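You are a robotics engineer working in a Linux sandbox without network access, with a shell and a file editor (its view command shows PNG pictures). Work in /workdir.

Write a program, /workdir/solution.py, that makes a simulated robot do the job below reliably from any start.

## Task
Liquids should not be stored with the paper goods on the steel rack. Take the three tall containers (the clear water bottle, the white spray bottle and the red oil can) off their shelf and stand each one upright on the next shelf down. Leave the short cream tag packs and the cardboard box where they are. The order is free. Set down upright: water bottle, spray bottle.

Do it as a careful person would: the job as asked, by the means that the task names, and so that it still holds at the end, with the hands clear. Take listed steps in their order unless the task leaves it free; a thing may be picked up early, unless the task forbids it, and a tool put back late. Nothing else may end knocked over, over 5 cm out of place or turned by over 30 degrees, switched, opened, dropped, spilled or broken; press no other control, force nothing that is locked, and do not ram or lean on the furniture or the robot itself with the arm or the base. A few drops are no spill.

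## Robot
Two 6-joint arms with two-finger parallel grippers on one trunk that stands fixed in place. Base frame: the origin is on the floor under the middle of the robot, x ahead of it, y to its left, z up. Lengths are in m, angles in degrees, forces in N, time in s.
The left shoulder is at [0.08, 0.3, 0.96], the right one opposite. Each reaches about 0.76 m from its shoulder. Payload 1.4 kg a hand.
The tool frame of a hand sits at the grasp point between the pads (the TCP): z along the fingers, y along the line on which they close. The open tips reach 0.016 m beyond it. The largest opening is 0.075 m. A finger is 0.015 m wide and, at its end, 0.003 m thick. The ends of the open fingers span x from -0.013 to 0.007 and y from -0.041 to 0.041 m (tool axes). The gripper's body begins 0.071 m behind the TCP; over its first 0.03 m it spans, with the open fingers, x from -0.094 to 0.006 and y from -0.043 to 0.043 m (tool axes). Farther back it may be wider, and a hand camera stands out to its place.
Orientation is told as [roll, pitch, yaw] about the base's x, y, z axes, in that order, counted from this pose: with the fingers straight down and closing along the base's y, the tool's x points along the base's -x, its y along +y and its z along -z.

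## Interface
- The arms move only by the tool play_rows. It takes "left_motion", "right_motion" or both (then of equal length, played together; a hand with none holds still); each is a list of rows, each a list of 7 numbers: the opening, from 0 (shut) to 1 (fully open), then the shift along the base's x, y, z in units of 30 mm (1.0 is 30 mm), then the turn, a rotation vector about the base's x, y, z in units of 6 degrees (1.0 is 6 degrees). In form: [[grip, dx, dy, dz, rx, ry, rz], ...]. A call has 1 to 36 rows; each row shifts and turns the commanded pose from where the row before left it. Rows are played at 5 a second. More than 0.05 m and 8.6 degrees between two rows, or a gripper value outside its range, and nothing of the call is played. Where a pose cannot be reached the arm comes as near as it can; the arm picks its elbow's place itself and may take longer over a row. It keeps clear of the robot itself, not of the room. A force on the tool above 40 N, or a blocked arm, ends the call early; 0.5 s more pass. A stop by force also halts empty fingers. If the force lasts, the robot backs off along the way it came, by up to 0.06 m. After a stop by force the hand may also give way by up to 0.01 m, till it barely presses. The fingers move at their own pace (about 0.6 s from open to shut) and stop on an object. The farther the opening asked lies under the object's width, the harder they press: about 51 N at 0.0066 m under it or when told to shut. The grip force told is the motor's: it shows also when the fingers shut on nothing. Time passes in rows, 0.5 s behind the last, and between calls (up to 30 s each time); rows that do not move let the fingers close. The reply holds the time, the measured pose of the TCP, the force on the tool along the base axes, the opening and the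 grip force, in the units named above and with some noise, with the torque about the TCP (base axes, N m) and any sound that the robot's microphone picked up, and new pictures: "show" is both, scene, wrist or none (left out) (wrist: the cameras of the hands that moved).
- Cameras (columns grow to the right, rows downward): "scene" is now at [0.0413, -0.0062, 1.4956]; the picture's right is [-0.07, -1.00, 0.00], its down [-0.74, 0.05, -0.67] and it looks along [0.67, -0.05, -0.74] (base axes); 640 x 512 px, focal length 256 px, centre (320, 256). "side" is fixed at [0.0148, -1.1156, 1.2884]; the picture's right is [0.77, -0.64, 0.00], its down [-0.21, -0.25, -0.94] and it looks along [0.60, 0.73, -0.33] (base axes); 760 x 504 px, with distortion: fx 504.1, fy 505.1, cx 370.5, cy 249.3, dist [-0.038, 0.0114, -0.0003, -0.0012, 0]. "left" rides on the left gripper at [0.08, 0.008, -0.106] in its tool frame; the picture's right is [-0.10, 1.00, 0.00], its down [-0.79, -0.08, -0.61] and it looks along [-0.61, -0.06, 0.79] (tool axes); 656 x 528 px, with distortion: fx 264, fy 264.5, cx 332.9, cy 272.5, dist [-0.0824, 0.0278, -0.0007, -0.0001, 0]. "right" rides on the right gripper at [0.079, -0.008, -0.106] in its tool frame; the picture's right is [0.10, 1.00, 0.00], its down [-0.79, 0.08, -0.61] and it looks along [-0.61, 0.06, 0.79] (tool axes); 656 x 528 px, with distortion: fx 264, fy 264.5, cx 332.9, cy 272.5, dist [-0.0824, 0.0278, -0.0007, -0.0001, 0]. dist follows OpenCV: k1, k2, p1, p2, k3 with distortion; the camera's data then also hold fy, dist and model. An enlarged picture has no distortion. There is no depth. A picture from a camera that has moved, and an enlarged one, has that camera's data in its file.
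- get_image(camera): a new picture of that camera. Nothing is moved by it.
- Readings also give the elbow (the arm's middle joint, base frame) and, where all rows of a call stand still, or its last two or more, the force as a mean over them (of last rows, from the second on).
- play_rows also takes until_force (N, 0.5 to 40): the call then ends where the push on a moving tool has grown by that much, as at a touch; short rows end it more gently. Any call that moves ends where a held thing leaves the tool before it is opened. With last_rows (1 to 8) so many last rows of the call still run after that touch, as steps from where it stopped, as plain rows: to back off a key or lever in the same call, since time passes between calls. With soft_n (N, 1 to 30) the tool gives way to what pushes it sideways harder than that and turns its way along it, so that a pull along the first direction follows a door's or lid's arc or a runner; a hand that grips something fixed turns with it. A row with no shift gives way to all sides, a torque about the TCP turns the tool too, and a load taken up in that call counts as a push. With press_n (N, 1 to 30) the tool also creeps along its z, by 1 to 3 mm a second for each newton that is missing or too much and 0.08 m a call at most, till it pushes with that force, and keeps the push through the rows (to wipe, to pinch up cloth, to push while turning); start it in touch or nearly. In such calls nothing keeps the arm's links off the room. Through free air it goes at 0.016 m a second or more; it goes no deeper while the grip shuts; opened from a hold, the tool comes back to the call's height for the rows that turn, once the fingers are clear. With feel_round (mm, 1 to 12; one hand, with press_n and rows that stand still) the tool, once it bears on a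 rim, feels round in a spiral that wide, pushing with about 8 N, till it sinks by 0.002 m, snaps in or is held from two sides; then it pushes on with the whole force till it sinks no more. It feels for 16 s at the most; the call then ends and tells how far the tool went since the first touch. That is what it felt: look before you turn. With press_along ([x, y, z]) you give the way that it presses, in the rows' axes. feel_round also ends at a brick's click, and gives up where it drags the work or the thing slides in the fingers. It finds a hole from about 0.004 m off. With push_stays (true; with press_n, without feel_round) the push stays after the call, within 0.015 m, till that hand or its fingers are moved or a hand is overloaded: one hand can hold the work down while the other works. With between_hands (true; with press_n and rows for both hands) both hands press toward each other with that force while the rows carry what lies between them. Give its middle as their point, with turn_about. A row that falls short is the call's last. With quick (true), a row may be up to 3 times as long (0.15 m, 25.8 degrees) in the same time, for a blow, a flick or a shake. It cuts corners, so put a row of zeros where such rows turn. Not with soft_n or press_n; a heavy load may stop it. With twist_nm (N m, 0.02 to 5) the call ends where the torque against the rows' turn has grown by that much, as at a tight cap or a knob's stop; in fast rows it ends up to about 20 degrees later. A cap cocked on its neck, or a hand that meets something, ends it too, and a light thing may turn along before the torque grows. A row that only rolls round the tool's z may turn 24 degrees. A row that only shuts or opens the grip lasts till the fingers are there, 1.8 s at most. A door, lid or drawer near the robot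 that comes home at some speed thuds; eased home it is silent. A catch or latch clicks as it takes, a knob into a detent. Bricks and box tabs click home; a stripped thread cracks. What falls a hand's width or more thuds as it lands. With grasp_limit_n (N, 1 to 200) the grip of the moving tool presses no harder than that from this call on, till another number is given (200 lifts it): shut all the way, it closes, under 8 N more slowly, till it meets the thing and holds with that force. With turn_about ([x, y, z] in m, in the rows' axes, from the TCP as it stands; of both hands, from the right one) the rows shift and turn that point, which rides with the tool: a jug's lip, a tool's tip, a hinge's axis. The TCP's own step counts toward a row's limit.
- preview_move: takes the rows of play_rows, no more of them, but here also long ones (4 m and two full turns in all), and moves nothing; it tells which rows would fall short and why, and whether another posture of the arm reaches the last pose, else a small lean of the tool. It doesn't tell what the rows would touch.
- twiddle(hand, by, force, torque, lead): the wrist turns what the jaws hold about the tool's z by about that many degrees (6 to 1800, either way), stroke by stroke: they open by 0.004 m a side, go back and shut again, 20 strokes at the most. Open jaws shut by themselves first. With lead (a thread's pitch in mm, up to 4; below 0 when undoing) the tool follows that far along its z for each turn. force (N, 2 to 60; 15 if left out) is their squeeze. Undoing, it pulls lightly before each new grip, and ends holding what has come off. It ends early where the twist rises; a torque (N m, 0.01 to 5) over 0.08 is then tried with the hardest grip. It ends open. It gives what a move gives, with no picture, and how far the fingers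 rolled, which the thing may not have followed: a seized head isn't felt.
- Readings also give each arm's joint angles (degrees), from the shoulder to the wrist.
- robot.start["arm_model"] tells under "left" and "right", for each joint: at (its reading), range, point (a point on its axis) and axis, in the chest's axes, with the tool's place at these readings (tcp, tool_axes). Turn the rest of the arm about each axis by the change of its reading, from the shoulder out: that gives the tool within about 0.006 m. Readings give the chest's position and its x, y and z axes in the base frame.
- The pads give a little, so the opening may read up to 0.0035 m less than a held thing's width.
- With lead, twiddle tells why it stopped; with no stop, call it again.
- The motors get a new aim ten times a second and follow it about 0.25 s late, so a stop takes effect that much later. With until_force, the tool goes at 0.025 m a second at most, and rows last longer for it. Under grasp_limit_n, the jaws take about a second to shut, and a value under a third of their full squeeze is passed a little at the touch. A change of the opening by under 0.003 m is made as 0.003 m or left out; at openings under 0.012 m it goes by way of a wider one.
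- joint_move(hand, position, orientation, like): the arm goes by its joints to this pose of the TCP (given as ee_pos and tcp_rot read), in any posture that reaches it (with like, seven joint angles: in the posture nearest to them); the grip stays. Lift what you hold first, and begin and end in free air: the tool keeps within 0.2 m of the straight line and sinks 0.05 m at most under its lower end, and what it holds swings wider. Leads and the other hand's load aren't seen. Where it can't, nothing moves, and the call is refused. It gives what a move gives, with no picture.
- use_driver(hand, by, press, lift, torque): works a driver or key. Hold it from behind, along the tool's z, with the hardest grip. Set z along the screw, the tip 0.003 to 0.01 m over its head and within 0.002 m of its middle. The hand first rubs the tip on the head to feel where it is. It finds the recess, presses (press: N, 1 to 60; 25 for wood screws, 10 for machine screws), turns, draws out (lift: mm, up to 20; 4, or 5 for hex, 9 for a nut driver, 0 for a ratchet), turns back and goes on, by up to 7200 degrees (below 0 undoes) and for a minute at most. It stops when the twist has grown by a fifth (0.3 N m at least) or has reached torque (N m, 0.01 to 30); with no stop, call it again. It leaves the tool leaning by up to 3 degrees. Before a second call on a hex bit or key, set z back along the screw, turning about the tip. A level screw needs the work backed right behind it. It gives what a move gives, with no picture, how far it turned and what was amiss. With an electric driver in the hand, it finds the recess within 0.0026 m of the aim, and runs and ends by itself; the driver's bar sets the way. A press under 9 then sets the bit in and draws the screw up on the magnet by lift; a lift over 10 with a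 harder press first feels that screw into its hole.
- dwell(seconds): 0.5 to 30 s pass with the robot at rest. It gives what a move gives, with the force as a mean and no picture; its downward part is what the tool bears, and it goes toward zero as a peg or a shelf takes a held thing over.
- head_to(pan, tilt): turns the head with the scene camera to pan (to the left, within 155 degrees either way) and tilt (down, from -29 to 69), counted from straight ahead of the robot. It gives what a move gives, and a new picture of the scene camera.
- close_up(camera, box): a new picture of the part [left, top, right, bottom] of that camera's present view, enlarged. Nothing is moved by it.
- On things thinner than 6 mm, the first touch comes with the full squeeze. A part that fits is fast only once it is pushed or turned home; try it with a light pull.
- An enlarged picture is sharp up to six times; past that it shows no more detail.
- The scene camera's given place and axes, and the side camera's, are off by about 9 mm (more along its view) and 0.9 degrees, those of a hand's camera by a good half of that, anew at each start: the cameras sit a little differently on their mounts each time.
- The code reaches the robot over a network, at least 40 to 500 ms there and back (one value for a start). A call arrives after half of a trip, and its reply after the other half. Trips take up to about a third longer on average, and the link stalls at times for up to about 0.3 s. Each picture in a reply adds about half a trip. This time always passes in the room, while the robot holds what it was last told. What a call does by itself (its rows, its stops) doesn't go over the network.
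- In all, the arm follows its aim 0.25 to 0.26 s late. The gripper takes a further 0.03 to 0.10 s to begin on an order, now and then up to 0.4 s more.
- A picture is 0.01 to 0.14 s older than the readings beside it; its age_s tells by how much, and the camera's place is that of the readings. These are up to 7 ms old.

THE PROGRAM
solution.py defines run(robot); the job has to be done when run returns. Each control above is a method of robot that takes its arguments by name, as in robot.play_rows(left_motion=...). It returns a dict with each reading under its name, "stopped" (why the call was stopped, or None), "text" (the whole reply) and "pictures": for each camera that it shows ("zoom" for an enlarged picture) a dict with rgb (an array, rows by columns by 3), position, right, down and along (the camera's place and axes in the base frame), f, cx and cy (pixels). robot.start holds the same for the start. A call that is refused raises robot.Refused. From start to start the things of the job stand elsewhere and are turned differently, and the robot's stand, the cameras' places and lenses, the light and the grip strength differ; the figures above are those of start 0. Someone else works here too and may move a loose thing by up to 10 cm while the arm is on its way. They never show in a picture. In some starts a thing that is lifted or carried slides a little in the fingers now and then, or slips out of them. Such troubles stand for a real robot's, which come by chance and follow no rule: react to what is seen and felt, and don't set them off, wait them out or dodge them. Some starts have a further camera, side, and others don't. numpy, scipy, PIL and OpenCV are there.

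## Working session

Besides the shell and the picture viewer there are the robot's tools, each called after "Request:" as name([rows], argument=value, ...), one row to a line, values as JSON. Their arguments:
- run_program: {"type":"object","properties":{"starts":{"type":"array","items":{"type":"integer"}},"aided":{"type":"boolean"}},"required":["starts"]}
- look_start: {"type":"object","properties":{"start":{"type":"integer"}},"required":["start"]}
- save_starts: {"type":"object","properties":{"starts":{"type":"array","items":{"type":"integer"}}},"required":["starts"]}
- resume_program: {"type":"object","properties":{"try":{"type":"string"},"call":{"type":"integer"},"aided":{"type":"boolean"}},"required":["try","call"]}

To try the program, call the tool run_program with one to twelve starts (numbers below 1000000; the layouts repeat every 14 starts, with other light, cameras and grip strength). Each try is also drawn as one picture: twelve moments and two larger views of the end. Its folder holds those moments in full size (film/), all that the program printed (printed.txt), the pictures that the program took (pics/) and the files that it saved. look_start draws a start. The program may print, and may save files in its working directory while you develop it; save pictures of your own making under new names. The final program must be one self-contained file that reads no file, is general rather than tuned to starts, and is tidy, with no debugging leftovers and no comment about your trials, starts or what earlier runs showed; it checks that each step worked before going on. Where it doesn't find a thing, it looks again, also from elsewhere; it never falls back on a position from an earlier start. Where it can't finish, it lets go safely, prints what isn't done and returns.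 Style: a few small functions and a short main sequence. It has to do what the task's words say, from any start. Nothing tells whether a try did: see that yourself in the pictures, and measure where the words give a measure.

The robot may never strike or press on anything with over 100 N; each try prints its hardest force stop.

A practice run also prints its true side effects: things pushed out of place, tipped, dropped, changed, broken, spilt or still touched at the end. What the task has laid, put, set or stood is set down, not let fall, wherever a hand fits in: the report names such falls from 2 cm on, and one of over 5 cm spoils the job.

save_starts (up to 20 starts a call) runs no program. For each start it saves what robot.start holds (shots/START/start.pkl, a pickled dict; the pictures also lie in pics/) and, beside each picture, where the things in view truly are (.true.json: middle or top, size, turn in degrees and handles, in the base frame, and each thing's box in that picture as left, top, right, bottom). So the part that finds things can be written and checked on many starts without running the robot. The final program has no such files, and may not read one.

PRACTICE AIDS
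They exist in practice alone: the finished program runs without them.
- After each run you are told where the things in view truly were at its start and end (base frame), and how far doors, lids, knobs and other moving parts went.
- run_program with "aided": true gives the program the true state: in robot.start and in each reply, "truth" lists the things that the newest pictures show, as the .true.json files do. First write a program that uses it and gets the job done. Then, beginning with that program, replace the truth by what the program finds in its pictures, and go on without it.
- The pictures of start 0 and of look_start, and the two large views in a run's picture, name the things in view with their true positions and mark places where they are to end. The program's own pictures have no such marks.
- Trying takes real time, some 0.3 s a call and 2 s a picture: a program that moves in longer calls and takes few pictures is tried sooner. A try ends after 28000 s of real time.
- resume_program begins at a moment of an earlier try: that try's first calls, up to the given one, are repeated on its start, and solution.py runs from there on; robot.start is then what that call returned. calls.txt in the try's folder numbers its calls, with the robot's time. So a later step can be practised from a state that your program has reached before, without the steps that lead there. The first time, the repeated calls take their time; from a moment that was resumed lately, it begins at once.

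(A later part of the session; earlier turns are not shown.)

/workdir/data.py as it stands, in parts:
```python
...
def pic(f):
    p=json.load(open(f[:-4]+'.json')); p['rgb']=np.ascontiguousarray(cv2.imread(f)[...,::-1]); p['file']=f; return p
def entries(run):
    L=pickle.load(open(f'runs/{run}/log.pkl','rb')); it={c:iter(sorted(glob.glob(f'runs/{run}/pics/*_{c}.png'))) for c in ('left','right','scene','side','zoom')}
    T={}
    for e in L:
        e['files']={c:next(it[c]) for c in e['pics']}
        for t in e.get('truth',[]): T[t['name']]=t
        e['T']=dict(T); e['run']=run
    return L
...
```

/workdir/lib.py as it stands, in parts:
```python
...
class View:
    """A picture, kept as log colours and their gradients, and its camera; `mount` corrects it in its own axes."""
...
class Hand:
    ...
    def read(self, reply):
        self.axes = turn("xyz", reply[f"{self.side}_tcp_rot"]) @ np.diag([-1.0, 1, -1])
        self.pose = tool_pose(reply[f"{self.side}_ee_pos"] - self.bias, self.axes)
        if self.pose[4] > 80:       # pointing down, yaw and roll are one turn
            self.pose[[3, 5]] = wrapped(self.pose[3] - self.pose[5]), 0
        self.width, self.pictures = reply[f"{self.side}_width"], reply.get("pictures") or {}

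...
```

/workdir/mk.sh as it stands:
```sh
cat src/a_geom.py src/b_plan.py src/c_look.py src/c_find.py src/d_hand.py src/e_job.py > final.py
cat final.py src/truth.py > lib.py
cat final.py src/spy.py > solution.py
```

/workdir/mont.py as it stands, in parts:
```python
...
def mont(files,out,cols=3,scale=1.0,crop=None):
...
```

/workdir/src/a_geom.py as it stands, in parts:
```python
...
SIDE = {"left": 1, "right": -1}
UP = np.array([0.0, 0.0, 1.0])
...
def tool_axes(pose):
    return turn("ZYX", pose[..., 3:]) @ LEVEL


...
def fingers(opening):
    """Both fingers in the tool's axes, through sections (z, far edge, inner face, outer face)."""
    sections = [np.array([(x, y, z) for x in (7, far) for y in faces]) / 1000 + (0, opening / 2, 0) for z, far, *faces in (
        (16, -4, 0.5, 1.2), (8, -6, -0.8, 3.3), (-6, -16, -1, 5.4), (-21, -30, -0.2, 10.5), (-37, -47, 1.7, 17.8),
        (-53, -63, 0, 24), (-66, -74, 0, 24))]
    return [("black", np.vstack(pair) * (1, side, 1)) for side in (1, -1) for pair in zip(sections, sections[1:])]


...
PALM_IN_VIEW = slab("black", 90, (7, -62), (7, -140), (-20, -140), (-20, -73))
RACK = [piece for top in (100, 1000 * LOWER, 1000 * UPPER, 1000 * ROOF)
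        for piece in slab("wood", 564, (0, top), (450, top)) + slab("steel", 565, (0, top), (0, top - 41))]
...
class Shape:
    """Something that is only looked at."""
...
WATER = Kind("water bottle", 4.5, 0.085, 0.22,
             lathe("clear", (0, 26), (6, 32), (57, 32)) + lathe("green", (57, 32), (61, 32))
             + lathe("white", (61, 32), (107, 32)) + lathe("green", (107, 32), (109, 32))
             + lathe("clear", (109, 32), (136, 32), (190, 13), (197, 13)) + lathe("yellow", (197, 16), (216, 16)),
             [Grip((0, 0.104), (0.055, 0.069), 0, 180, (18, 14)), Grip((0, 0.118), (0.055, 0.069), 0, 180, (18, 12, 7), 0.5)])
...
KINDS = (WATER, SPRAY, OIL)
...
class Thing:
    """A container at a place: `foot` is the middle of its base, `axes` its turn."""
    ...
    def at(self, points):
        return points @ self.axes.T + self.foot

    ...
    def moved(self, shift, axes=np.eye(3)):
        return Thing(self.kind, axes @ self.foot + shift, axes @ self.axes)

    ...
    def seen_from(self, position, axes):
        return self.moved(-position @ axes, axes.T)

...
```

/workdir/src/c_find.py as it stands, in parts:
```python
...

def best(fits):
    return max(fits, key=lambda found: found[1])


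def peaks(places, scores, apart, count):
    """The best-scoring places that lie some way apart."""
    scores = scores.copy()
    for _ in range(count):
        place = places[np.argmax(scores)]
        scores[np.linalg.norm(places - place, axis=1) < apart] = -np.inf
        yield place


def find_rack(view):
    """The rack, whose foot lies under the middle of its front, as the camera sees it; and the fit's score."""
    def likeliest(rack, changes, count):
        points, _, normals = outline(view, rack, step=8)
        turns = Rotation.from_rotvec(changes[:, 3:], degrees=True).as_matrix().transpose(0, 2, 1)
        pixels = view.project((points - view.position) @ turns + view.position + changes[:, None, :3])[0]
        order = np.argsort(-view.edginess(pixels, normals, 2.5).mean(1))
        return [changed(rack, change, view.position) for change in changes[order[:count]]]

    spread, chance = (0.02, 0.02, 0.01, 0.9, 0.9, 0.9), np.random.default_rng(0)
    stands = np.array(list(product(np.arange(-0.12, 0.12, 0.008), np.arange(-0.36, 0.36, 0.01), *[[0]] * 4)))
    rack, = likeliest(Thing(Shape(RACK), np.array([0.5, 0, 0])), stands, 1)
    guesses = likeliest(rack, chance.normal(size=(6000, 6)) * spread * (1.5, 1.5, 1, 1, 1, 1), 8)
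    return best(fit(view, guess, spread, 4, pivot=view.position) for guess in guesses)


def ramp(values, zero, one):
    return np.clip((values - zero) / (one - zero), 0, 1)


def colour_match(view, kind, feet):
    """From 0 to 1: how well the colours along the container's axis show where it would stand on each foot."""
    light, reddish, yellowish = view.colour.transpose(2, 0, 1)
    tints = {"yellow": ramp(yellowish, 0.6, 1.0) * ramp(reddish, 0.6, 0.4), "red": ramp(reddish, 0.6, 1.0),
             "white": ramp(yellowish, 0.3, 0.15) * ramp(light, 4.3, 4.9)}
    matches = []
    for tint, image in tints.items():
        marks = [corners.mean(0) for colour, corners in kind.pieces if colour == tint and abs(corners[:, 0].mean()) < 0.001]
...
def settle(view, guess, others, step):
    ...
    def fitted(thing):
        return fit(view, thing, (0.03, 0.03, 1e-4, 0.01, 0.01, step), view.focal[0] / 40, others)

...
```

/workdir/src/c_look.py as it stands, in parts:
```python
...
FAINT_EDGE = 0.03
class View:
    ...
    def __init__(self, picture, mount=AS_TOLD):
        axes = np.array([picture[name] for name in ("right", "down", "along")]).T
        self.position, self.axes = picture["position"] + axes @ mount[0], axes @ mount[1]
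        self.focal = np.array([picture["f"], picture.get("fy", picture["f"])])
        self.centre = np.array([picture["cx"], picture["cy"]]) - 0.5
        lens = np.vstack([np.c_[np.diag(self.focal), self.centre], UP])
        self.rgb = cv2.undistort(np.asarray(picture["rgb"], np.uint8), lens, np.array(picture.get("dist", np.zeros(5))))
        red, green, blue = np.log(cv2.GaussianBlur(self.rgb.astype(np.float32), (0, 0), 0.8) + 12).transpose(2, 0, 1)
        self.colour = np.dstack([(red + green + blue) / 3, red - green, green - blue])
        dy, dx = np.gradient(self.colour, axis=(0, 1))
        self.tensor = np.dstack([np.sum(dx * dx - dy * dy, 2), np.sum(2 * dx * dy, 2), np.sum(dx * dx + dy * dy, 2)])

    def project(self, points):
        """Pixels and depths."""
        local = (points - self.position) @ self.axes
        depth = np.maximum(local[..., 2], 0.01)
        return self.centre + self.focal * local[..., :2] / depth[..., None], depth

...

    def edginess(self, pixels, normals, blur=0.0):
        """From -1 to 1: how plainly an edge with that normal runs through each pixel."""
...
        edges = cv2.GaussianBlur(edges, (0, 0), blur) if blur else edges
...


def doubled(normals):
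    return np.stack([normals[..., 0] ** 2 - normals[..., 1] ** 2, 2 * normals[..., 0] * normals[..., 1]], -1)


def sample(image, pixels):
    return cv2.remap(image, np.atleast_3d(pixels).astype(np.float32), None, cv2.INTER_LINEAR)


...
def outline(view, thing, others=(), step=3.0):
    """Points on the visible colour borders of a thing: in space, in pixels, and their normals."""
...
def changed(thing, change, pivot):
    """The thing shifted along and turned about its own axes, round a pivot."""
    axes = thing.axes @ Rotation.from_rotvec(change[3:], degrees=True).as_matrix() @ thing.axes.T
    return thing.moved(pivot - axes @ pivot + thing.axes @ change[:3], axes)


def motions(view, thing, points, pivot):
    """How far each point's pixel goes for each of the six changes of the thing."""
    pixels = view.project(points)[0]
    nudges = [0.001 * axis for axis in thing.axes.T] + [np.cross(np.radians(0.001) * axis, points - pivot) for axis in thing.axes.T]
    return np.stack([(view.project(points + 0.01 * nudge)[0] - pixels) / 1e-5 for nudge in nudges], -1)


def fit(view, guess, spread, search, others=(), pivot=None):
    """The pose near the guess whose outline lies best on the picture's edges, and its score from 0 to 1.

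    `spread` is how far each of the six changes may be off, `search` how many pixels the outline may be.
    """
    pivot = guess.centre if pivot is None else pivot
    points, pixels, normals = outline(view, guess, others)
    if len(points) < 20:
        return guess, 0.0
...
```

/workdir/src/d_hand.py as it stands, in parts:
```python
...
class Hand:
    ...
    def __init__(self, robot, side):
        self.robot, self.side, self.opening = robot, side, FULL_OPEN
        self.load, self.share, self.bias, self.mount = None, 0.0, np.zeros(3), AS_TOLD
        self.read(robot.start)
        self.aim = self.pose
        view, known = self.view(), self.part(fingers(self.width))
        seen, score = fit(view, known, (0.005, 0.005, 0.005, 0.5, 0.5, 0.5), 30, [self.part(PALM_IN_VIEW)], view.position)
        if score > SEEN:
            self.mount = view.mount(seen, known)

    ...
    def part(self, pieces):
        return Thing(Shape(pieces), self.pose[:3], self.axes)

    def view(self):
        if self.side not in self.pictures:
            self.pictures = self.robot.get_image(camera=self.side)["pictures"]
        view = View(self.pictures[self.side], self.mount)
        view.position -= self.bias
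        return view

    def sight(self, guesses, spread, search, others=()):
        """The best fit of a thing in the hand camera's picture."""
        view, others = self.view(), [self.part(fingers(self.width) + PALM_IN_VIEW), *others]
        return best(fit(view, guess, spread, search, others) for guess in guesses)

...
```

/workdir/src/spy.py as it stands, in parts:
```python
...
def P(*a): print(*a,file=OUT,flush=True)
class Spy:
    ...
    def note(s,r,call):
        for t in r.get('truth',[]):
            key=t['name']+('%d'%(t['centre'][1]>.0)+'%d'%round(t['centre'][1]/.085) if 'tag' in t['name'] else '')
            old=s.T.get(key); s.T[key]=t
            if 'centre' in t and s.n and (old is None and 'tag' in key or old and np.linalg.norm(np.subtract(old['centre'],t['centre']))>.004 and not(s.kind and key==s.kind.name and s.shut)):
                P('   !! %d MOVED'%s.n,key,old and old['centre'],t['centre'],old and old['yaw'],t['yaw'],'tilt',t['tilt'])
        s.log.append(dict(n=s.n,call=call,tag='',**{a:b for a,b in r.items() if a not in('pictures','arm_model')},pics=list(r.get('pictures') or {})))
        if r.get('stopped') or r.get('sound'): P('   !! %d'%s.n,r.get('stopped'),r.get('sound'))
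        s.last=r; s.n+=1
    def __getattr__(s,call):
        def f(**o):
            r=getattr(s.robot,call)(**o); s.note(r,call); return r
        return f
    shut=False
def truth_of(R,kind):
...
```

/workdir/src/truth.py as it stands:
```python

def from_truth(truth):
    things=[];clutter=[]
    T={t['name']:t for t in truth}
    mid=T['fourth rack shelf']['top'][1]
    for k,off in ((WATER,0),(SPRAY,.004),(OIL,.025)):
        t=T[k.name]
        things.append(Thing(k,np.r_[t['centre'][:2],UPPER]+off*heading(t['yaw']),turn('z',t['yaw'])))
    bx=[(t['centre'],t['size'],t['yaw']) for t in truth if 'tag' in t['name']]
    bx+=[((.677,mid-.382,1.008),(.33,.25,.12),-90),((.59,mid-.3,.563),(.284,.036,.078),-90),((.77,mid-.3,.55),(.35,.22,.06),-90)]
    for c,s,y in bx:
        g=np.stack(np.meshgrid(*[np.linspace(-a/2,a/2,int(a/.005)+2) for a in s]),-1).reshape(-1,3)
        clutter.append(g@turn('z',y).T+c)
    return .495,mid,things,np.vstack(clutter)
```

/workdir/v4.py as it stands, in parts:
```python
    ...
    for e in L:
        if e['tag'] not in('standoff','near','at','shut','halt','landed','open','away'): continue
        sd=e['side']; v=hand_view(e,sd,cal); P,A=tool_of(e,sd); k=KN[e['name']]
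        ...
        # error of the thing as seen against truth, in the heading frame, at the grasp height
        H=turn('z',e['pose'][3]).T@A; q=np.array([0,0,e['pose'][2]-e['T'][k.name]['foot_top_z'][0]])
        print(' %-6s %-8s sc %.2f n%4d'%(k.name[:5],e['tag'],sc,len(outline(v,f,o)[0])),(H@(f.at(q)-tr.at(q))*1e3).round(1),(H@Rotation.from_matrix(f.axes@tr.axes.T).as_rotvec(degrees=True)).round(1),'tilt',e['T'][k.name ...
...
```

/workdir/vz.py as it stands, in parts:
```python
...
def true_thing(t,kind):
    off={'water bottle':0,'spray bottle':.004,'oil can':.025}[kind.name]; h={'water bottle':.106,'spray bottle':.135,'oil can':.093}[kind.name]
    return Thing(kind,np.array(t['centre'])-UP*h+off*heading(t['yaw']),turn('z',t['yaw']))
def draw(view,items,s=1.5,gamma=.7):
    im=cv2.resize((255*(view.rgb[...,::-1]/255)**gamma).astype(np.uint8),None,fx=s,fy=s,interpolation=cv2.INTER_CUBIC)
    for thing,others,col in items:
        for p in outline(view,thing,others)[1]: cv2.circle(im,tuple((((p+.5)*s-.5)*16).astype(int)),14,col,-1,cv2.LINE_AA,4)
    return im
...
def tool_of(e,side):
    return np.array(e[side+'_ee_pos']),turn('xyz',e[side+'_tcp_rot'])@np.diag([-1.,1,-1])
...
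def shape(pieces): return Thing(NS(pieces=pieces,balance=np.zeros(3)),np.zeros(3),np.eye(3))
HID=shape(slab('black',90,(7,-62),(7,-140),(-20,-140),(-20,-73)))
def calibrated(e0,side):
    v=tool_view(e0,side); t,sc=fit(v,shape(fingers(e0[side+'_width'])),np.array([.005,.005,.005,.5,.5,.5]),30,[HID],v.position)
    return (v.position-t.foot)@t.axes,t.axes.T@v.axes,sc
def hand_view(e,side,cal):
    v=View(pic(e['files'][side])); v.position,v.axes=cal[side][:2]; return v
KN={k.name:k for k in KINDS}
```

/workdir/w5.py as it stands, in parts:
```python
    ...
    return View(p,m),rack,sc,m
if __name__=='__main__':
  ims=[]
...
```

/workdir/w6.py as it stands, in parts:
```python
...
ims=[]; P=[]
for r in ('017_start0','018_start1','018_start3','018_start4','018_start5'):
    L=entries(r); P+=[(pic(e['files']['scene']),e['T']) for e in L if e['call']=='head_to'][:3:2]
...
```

```bash
cd /workdir && sed -i "s/if 'centre' in t and s.n and/if 'tilt' in t and ('tag' in key or key in [k.name for k in KINDS]) and s.n and/; s/(old is None and 'tag' in key or old and/(old and/" src/spy.py && sh mk.sh && cat runs/019_start3/dev.txt | head -40 | cut -c1-210; grep -v '^ *File\|^    \|Trace' runs/019_start34/dev.txt | cut -c1-210
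```

```text
rack 0.70 [ 0.497 -0.132  0.003]
  zoom water bottle 0.68 [0.585 0.154] -2 vs truth [ -8  -4  -0] yaw 0 tilt 0
  zoom spray bottle 0.74 [0.689 0.027] -104 vs truth [-10  -4  -0] yaw -0 tilt 0
  zoom oil can      0.81 [ 0.652 -0.143] -11 vs truth [ -5  -7  -0] yaw -0 tilt 0
PLAN water bottle left (0, 0.104) [ 0.585  0.154  1.052 -2.362 18.     0.   ] cost 0.8 end [  0.611   0.24  -30.   ] 4.2s
   !! 8 MOVED medium tag pack12 None [0.8, 0.193, 0.966] None -90.0 tilt 0
   !! 8 MOVED medium tag pack11 None [0.8, 0.073, 0.966] None -90.0 tilt 0
   !! 8 MOVED duct tape [0.575, 0.221, 1.396] [0.576, 0.086, 1.396] -84.0 -77.0 tilt 0
   !! 8 MOVED large tag pack0-1 None [0.8, -0.047, 0.966] None -90.0 tilt 0
    8 realign<close_in      sc 0.34 d [  1   1  13  -2  -5  -2] lean 6 err [ -2   2  -2  -0  -0  -0] bias [  0   0   0] w74.9 vs truth [  4  -8  14] yaw 0 tilt 0
  close_in None
   !! 9 MOVED duct tape [0.576, 0.086, 1.396] [0.575, 0.221, 1.396] -77.0 -84.0 tilt 0
   !! 9 MOVED duct tape [0.575, 0.221, 1.396] [0.576, 0.086, 1.396] -84.0 -77.0 tilt 0
  => None
  zoom water bottle 0.69 [0.585 0.154] -2 vs truth [ -8  -4  -0] yaw 0 tilt 0
  zoom spray bottle 0.75 [0.689 0.027] -104 vs truth [-10  -4  -0] yaw -0 tilt 0
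  zoom oil can      0.81 [ 0.652 -0.143] -11 vs truth [ -5  -7  -0] yaw -0 tilt 0
PLAN spray bottle right (0, 0.186) [ 0.689  0.027  1.134 11.622 -6.     0.   ] cost 1.5 end [0.611 0.06  0.   ] 4.4s
   !! 15 MOVED large tag pack0-2 None [0.8, -0.167, 0.966] None -90.0 tilt 0
   !! 15 MOVED extra large tag pack0-3 [0.58, -0.262, 0.966] [0.8, -0.267, 0.966] 3.0 -90.0 tilt 0
   !! 15 MOVED duct tape [0.576, 0.086, 1.396] [0.575, 0.221, 1.396] -77.0 -84.0 tilt 0
   15 realign<close_in      sc 0.85 d [ -9  13  38   5  -4   2] lean 6 err [ -2  -2   1   0  -0  -0] bias [  0   0   0] w54.0 vs truth [-14  20  39] yaw 1 tilt 0
   !! 16 MOVED duct tape [0.575, 0.221, 1.396] [0.576, 0.086, 1.396] -84.0 -77.0 tilt 0
   !! 16 MOVED duct tape [0.576, 0.086, 1.396] [0.575, 0.221, 1.396] -77.0 -84.0 tilt 0
   !! 16 MOVED extra large tag pack0-3 [0.8, -0.267, 0.966] [0.58, -0.262, 0.966] -90.0 3.0 tilt 0
   !! 16 MOVED extra large tag pack0-3 [0.58, -0.262, 0.966] [0.8, -0.267, 0.966] 3.0 -90.0 tilt 0
   16 realign<close_in      sc 0.77 d [  7  -1  -2   5  -4  -1] lean 6 err [ -0   1   4  -0  -1  -0] bias [-14   6  37] w54.0 vs truth [  6  15  -1] yaw 0 tilt 0
   !! 17 MOVED duct tape [0.575, 0.221, 1.396] [0.576, 0.086, 1.396] -84.0 -77.0 tilt 0
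   !! 17 MOVED extra large tag pack0-3 [0.8, -0.267, 0.966] [0.58, -0.262, 0.966] -90.0 3.0 tilt 0
   !! 17 MOVED duct tape [0.576, 0.086, 1.396] [0.575, 0.221, 1.396] -77.0 -84.0 tilt 0
   17 realign<close_in      sc 0.23 d [ -1  -3   7   3  -2   2] lean 3 err [  1   1  -2   0   0  -0] bias [ -7   7  35] w54.0 vs truth [ -7   1   7] yaw 3 tilt 0
  close_in None
   !! 18 MOVED duct tape [0.575, 0.221, 1.396] [0.576, 0.086, 1.396] -84.0 -77.0 tilt 0
   !! 18 MOVED duct tape [0.576, 0.086, 1.396] [0.575, 0.221, 1.396] -77.0 -84.0 tilt 0
   !! 18 MOVED extra large tag pack0-3 [0.58, -0.262, 0.966] [0.8, -0.267, 0.966] 3.0 -90.0 tilt 0
  => None
   !! 19 MOVED extra large tag pack0-3 [0.8, -0.267, 0.966] [0.58, -0.262, 0.966] -90.0 3.0 tilt 0
  zoom water bottle 0.68 [0.586 0.154] 1 vs truth [ -7  -4  -0] yaw 0 tilt 0
  zoom spray bottle 0.74 [0.689 0.026] -104 vs truth [ -9  -5  -0] yaw -0 tilt 0
  zoom oil can      0.81 [ 0.653 -0.143] -11 vs truth [ -5  -7  -0] yaw -0 tilt 0
rack 0.74 [ 0.46  -0.18  -0.014]
  zoom spray bottle 0.76 [0.557 0.107] 147 vs truth [ -6  -4  -0] yaw -1 tilt 0
  zoom oil can      0.76 [ 0.628 -0.064] -17 vs truth [ -1  -4  -0] yaw 0 tilt 0
  zoom water bottle 0.75 [0.691 0.176] -2 vs truth [ -3  -1  -0] yaw 0 tilt 0
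PLAN spray bottle left (0, 0.186) [  0.557   0.107   1.134 -15.257  -6.      0.   ] cost 1.3 end [ 0.615 -0.    15.   ] 4.3s
   !! 8 MOVED duct tape [0.575, 0.171, 1.396] [0.576, 0.036, 1.396] -84.0 -77.0 tilt 0
   !! 8 MOVED medium tag pack12 None [0.8, 0.17, 0.966] None -90.0 tilt 0
   !! 8 MOVED large tag pack11 None [0.8, 0.05, 0.966] None -90.0 tilt 0
   !! 8 MOVED medium tag pack13 None [0.8, 0.29, 0.966] None -90.0 tilt 0
   !! 8 MOVED large tag pack0-1 None [0.8, -0.07, 0.966] None -90.0 tilt 0
   !! 9 MOVED duct tape [0.576, 0.036, 1.396] [0.575, 0.171, 1.396] -77.0 -84.0 tilt 0
   !! 9 MOVED duct tape [0.575, 0.171, 1.396] [0.576, 0.036, 1.396] -84.0 -77.0 tilt 0
   !! 10 MOVED duct tape [0.576, 0.036, 1.396] [0.575, 0.171, 1.396] -77.0 -84.0 tilt 0
   !! 10 MOVED duct tape [0.575, 0.171, 1.396] [0.576, 0.036, 1.396] -84.0 -77.0 tilt 0
   10 realign<close_in      sc 0.55 d [  1  -1  -1   0  -2   1] lean 2 err [ -1  -0   1  -0  -0   0] bias [  6   3  11] w54.1 vs truth [  0  -5  -1] yaw 1 tilt 0
  close_in [ -2   1   3  -1  -0   0]
KeyError: 'yaw'
```

```bash
cd /workdir && python - <<'E'
s=open('src/spy.py').read()
a=s.index("        for t in r.get('truth',[]):"); b=s.index("        s.log.append(")
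s=s[:a]+'''        for t in r.get('truth',[]):
            key=t['name']
            if 'tilt' not in t: continue
            if key in [k.name for k in KINDS]:
                old=s.T.get(key); s.T[key]=t
                if old and np.linalg.norm(np.subtract(old['centre'],t['centre']))>.004 and not(s.kind and key==s.kind.name and s.shut):
                    P('   !! %d MOVED'%s.n,key,old['centre'],t['centre'],old['yaw'],t['yaw'],'tilt',t['tilt'])
            elif 'tag' in key and t['centre'][0]<.78:
                near=[np.linalg.norm(np.subtract(c,t['centre'])) for c in s.T.setdefault('tags',[])]
                if not near or min(near)>.004:
                    s.T['tags'].append(t['centre'])
                    if s.n>4: P('   !! %d NEW'%s.n,key,t['centre'])
'''+s[b:]
open('src/spy.py','w').write(s)
E
sh mk.sh
cat > vf.py <<'E'
# draw logged hand fits: vf.py RUN:N,N ...
from vz import *
import sys
def load(run):
    return entries(run),pickle.load(open(f'runs/{run}/fits.pkl','rb'))
def rebuild(L,f):
    e=L[f['n']]; v=View(pic(e['files'][f['side']]),f['mount']); v.position-=f['bias']
    hid=Thing(Shape(fingers(f['width'])+PALM_IN_VIEW),f['pose'][:3],tool_axes(f['pose']))
    k=KN[f['kind']]
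    return v,hid,Thing(k,f['foot'],f['axes']),Thing(k,f['gfoot'],f['gaxes'])
if __name__=='__main__':
    ims=[]
    for a in sys.argv[1:]:
        run,ns=a.split(':'); L,F=load(run)
        for f in F:
            if str(f['n']) in ns.split(',') or ns=='all':
                v,hid,t,g=rebuild(L,f); im=draw(v,[(t,[hid],(0,255,0)),(hid,[],(255,0,255))],1,.6)
                cv2.putText(im,'%s %d %.2f'%(run,f['n'],f['score']),(5,20),0,.6,(0,0,255),2); ims.append(im[:470,40:620])
    mont(ims,'v/a.png',min(3,len(ims)) if len(ims)<10 else 4,1 if len(ims)<10 else .8)
E
python vf.py 019_start3:all; grep -v '!!\|zoom' runs/019_start3/dev.txt | tail -n +11 | head -12| cut -c1-200
```

```text
  => None
PLAN spray bottle left (0, 0.186) [ 0.689  0.026  1.134  6.165 -6.     0.   ] cost 1.9 end [  0.611  -0.09  -60.   ] 4.2s
   24 realign<close_in      sc 0.84 d [ -3   9  24  -4  -1   3] lean 4 err [ -7   2  -4  -0   1  -0] bias [  0   0   0] w54.0 vs truth [ -8  -6  24] yaw 3 tilt 0
   25 realign<close_in      sc 0.81 d [  1  -2  -3  -4  -2  -1] lean 4 err [  1  -0   5   0  -0   0] bias [ -5  11  24] w54.0 vs truth [ -0 -17  -2] yaw 1 tilt 0
   26 realign<close_in      sc 0.74 d [  1  -0  -2  -3  -2  -2] lean 4 err [ -0  -1   3   0  -0  -0] bias [ -4   9  21] w54.0 vs truth [  1 -15  -1] yaw -0 tilt 0
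   27 realign<close_in      sc 0.72 d [ -1   0   1  -3  -3  -3] lean 5 err [  2  -2  -6   0   1   0] bias [ -3   9  19] w54.0 vs truth [  2 -14   1] yaw -3 tilt 0
   28 realign<close_in      sc 0.75 d [  1   0   2  -3  -3   1] lean 5 err [  3  -1 -13  -0   1   1] bias [ -4   9  20] w54.0 vs truth [  3 -13   3] yaw -2 tilt 0
   29 realign<close_in      sc 0.74 d [  2  -3   2  -4  -3   2] lean 5 err [  0   1   5  -0  -0  -0] bias [ -4  10  22] w54.0 vs truth [  5 -18   3] yaw 0 tilt 0
  close_in [ -2   4   2  -2  -0  -0]
   30 held_pose<deliver     sc 0.74 d [ -0   3  -1  -3  -3  -0] lean 4 err [ -0  -0  -1   0   0  -1] bias [ -1   7  25] w32.4 vs truth [  1 -14  -0] yaw -0 tilt 0
Traceback (most recent call last):
  File "solution.py", line 1069, in run
```

View /workdir/v/a.png

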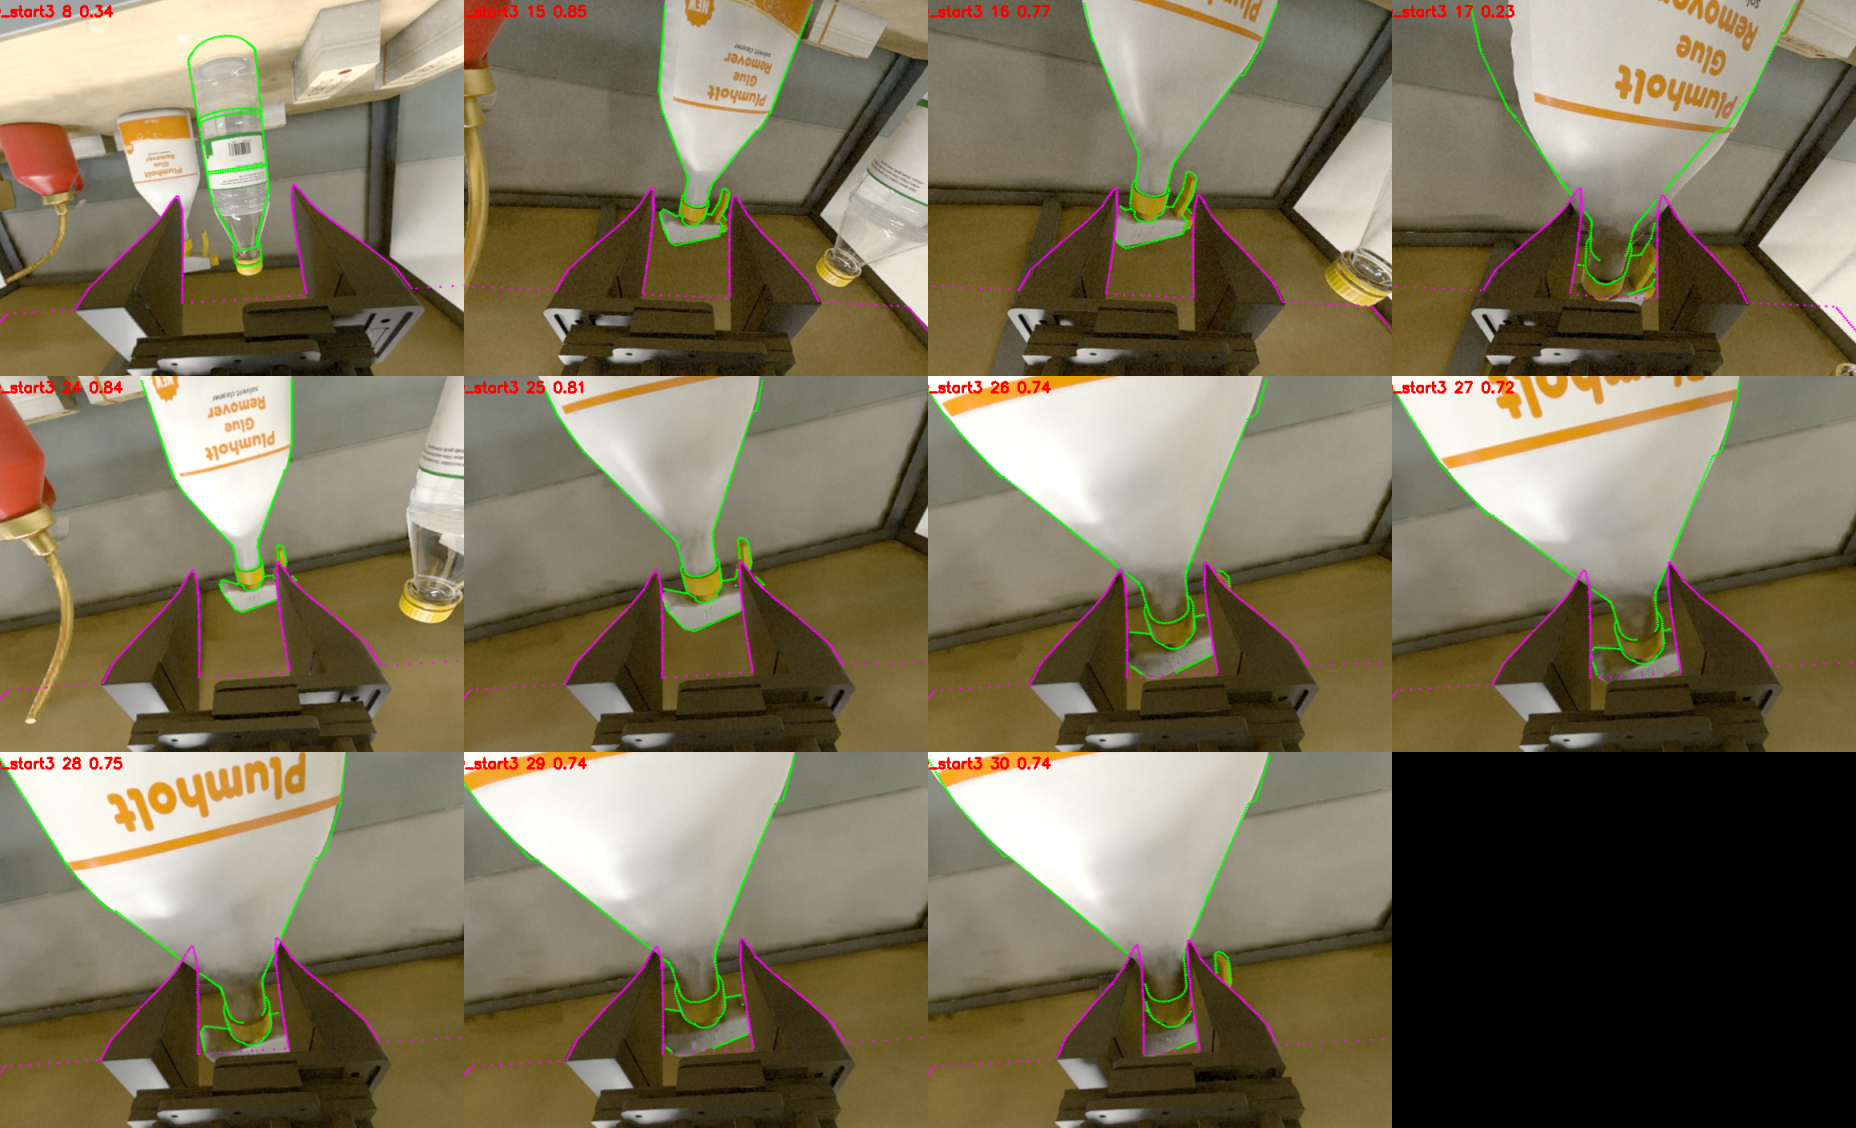

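```bash
cd /workdir && cp src/c_look.py src/c_look_old.txt && python - <<'E'
s=open('src/c_look.py').read()
a=s.index('def fit(')
s=s[:a]+'''def best(fits):
    return max(fits, key=lambda found: found[1])


def likeliest(view, guess, spread, others, pivot, count):
    """Changes of the guess, in units of their spread, that bring its outline near edges: found by chance, then improved."""
    points, _, normals = outline(view, guess, others)
    points, normals = (part[::len(part) // 120 + 1] for part in (points - pivot, normals))
    chance = np.random.default_rng(0)

    def scores(changes, blur):
        real = (changes * spread).reshape(-1, 2, 3) @ guess.axes.T
        turns = Rotation.from_rotvec(-real[:, 1], degrees=True).as_matrix()
        found = view.edginess(view.project(points @ turns + pivot + real[:, :1])[0], normals, blur).mean(1)
        return found.reshape(changes.shape[:-1]) * (1 - 0.01 * np.sum(changes**2, -1))

    changes = chance.normal(size=(800 * count, 6))
    changes = changes[np.argsort(-scores(changes, 3.0))[:4 * count]]
    for scatter, blur in ((0.3, 3.0), (0.15, 2.0), (0.08, 1.5)):
        trials = changes[:, None] + scatter * chance.normal(size=(len(changes), 60, 6)) * chance.random((60, 6))
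        found = scores(trials, blur)
        changes = trials[np.arange(len(trials)), found.argmax(1)][np.argsort(-found.max(1))]
    return changes[:count]


def refine(view, guess, spread, others, pivot, change):
    """Draw the changed guess onto the edges near its outline. Returns its pose and its score from 0 to 1."""
    for reach in (8, 5, 5, 3, 2, 0):
        thing = changed(guess, change * spread, pivot)
        points, pixels, normals = outline(view, thing, others)
        if len(points) < 20:
            return guess, 0.0
        if not reach:
            return thing, view.edginess(pixels[None], normals).mean()
        offsets = np.arange(-1.5 * reach, 1.5 * reach + 0.1, 0.5)
        tensor = sample(view.tensor, pixels[:, None] + offsets[:, None] * normals[:, None])
        across = np.sum(tensor[..., :2] * doubled(normals)[:, None], -1)
        ridges = (across >= ndimage.maximum_filter1d(across, 5, axis=1)) * np.maximum(across, 0) / (tensor[..., 2] + FAINT_EDGE**2)
        effect = np.einsum("ni,nij->nj", normals, motions(view, thing, points, pivot) * spread)
        step = np.zeros(6)
        for width in np.geomspace(reach, reach / 2.5, 4):
            pull = ridges**2 * np.exp(-0.5 * ((offsets - (effect @ step)[:, None]) / width) ** 2)
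            pull /= (pull.sum(1, keepdims=True) + 0.15) * 4 * width**2
            step = np.linalg.solve(effect.T * pull.sum(1) @ effect + np.eye(6), effect.T @ (pull @ offsets) - change)
        change = change + step


def fit(view, guess, spread, others=(), pivot=None, count=5):
    """The pose near the guess whose outline lies best on the picture's edges, and its score from 0 to 1.

    `spread` is how far the three shifts and the three turns round the pivot may be off.
    """
    if len(outline(view, guess, others)[0]) < 20:
        return guess, 0.0
    case = view, guess, np.array(spread), others, guess.centre if pivot is None else pivot
    return best(refine(*case, change) for change in likeliest(*case, count))
'''
s=s.replace('''        edges = self.tensor[..., :2] / (self.tensor[..., 2:] + FAINT_EDGE**2)
        edges = cv2.GaussianBlur(edges, (0, 0), blur) if blur else edges
        return np.sum(sample(edges, pixels) * doubled(normals), -1)''','''        if blur not in self.edges:
            self.edges[blur] = cv2.GaussianBlur(self.edges[0], (0, 0), blur)
        return np.sum(sample(self.edges[blur], pixels) * doubled(normals), -1)''').replace("normals, blur=0.0):","normals, blur=0):")
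s=s.replace('''np.sum(dx * dx + dy * dy, 2)])
''','''np.sum(dx * dx + dy * dy, 2)])
        self.edges = {0: self.tensor[..., :2] / (self.tensor[..., 2:] + FAINT_EDGE**2)}
''')
open('src/c_look.py','w').write(s)
s=open('src/c_find.py').read()
s=s.replace('''def best(fits):
    return max(fits, key=lambda found: found[1])


''','')
a=s.index('def find_rack'); b=s.index('def ramp')
s=s[:a]+'''def find_rack(view):
    """The rack, whose foot lies under the middle of its front, as the camera sees it; and the fit's score."""
    rack = Thing(Shape(RACK), np.array([0.5, 0, 0]))
    points, _, normals = outline(view, rack, step=8)
    shifts = np.array(list(product(np.arange(-0.12, 0.12, 0.008), np.arange(-0.36, 0.36, 0.01), [0])))
    scores = view.edginess(view.project(points + shifts[:, None])[0], normals, 3.0).mean(1)
    return best(fit(view, rack.moved(shift), (0.03, 0.03, 0.01, 0.9, 0.9, 0.9), pivot=view.position)
                for shift in peaks(shifts, scores, 0.06, 2))


'''+s[b:]
s=s.replace("fit(view, thing, (0.03, 0.03, 1e-4, 0.01, 0.01, step), view.focal[0] / 40, others)","fit(view, thing, (0.015, 0.015, 1e-4, 0.01, 0.01, step), others, count=1)")
open('src/c_find.py','w').write(s)
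s=open('src/d_hand.py').read()
s=s.replace("0.5, 0.5, 0.5), 30, [","0.5, 0.5, 0.5), [").replace("def sight(self, guesses, spread, search, others=()):","def sight(self, guesses, spread, others=()):").replace("fit(view, guess, spread, search, others)","fit(view, guess, spread, others)")
open('src/d_hand.py','w').write(s)
s=open('vz.py').read()
s=s.replace(".5,.5,.5]),30,[HID]",".5,.5,.5]),[HID]")
open('vz.py','w').write(s)
E
sh mk.sh
cat > bench.py <<'E'
from vf import *
import time
def cases():
    C=[]
    for r in ('017_start0','018_start1','018_start3','018_start4','018_start5'):
        L=entries(r); cal={s:calibrated(L[0],s) for s in SIDE}
        for e in L:
            if e['tag'] not in('standoff','near','at','open','away') or e['T'][e['name']]['tilt']>3: continue
            sd=e['side']; v=hand_view(e,sd,cal); P,A=tool_of(e,sd)
            T={n:true_thing(e['T'][n],KN[n]).seen_from(P,A) for n in KN}; g=T.pop(e['name'])
            o=[shape(fingers(e[sd+'_width'])),HID,*T.values()]
            ref=best(fit(v,changed(g,np.random.normal(size=6)*[.01,.01,.01,2,2,2],g.centre),(.015,.015,.015,4,4,6),o) for _ in range(4))
            ref=fit(v,ref[0],(.004,.004,.004,3,3,3),o)
            C.append((r,e['n'],e['tag'],e['name'],e['files'][sd],v.position,v.axes,ref[0].foot,ref[0].axes,ref[1],e[sd+'_width'],[(t.kind.name,t.foot,t.axes) for t in T.values()],e['pose'][2]-e['T'][e['name']]['foot_top_z'][0]))
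    pickle.dump(C,open('bench.pkl','wb'))
def each():
    for r,n,tag,name,f,p,a,foot,axes,sc,w,T,h in pickle.load(open('bench.pkl','rb')):
        v=View(pic(f)); v.position,v.axes=p,a
        yield r,n,tag,v,Thing(KN[name],foot,axes),sc,[shape(fingers(w)),HID,*[Thing(KN[a],b,c) for a,b,c in T]],h
if __name__=='__main__':
    if sys.argv[1]=='make': cases()
    rng=np.random.default_rng(1); from collections import defaultdict; S=defaultdict(list); t0=time.time(); N=0
    for r,n,tag,v,ref,sc,o,h in each():
        sp=np.array((.017,.017,.017,4,4,6) if tag in('standoff','away') else (.007,.007,.007,3,3,5))
        for _ in range(4):
            g=changed(ref,rng.normal(size=6)*sp,ref.centre); f,s=fit(v,g,sp,o); N+=1
            S[ref.kind.name,tag].append((np.linalg.norm(f.at(h*UP)-ref.at(h*UP))*1e3,s,sc))
    for k in sorted(S):
        a=np.array(S[k]); bad=a[:,0]>4; print(k,len(a),'err med %.1f'%np.median(a[:,0]),'ref score',np.percentile(a[:,2],[0,50]).round(2),'bad',[(round(e),round(float(s),2),round(float(r),2)) for e,s,r in a[bad]])
    print((time.time()-t0)/N)
E
export OMP_NUM_THREADS=1; python bench.py make
```

```text
('oil can', 'at') 16 err med 0.6 ref score [0.76 0.82] bad [(5, 0.83, 0.83), (5, 0.82, 0.83)]
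('oil can', 'away') 16 err med 0.6 ref score [0.78 0.81] bad []
('oil can', 'near') 32 err med 0.5 ref score [0.76 0.79] bad [(6, 0.69, 0.76)]
('oil can', 'open') 12 err med 0.3 ref score [0.73 0.82] bad [(9, 0.88, 0.88), (10, 0.88, 0.88)]
('oil can', 'standoff') 32 err med 0.5 ref score [0.68 0.79] bad [(11, 0.83, 0.82)]
('spray bottle', 'at') 20 err med 0.7 ref score [0.59 0.66] bad []
('spray bottle', 'away') 20 err med 0.2 ref score [0.78 0.82] bad []
('spray bottle', 'near') 20 err med 0.3 ref score [0.67 0.78] bad []
('spray bottle', 'open') 16 err med 0.4 ref score [0.55 0.68] bad [(9, 0.58, 0.55), (8, 0.55, 0.55)]
('spray bottle', 'standoff') 20 err med 0.2 ref score [0.77 0.82] bad []
('water bottle', 'at') 20 err med 0.1 ref score [0.63 0.65] bad []
('water bottle', 'away') 20 err med 0.3 ref score [0.65 0.72] bad []
('water bottle', 'near') 20 err med 0.5 ref score [0.52 0.6 ] bad []
('water bottle', 'open') 20 err med 0.2 ref score [0.64 0.7 ] bad []
('water bottle', 'standoff') 20 err med 0.4 ref score [0.57 0.66] bad [(7, 0.57, 0.66), (11, 0.55, 0.66), (76, 0.31, 0.66)]
0.285171755050358
```

```bash
cd /workdir && cat > w8.py <<'E'
from bench import *
ims=[]
for r,n,tag,v,ref,sc,o,h in each():
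    if (ref.kind is WATER and tag in('near','standoff','at') and r in('017_start0','018_start4')): 
        im=draw(v,[(ref,o,(0,255,0))],2,.7); ims.append(im[:800,420:920])
mont(ims[:8],'v/a.png',4,.95)
E
python w8.py
```

```text
(no output)
```

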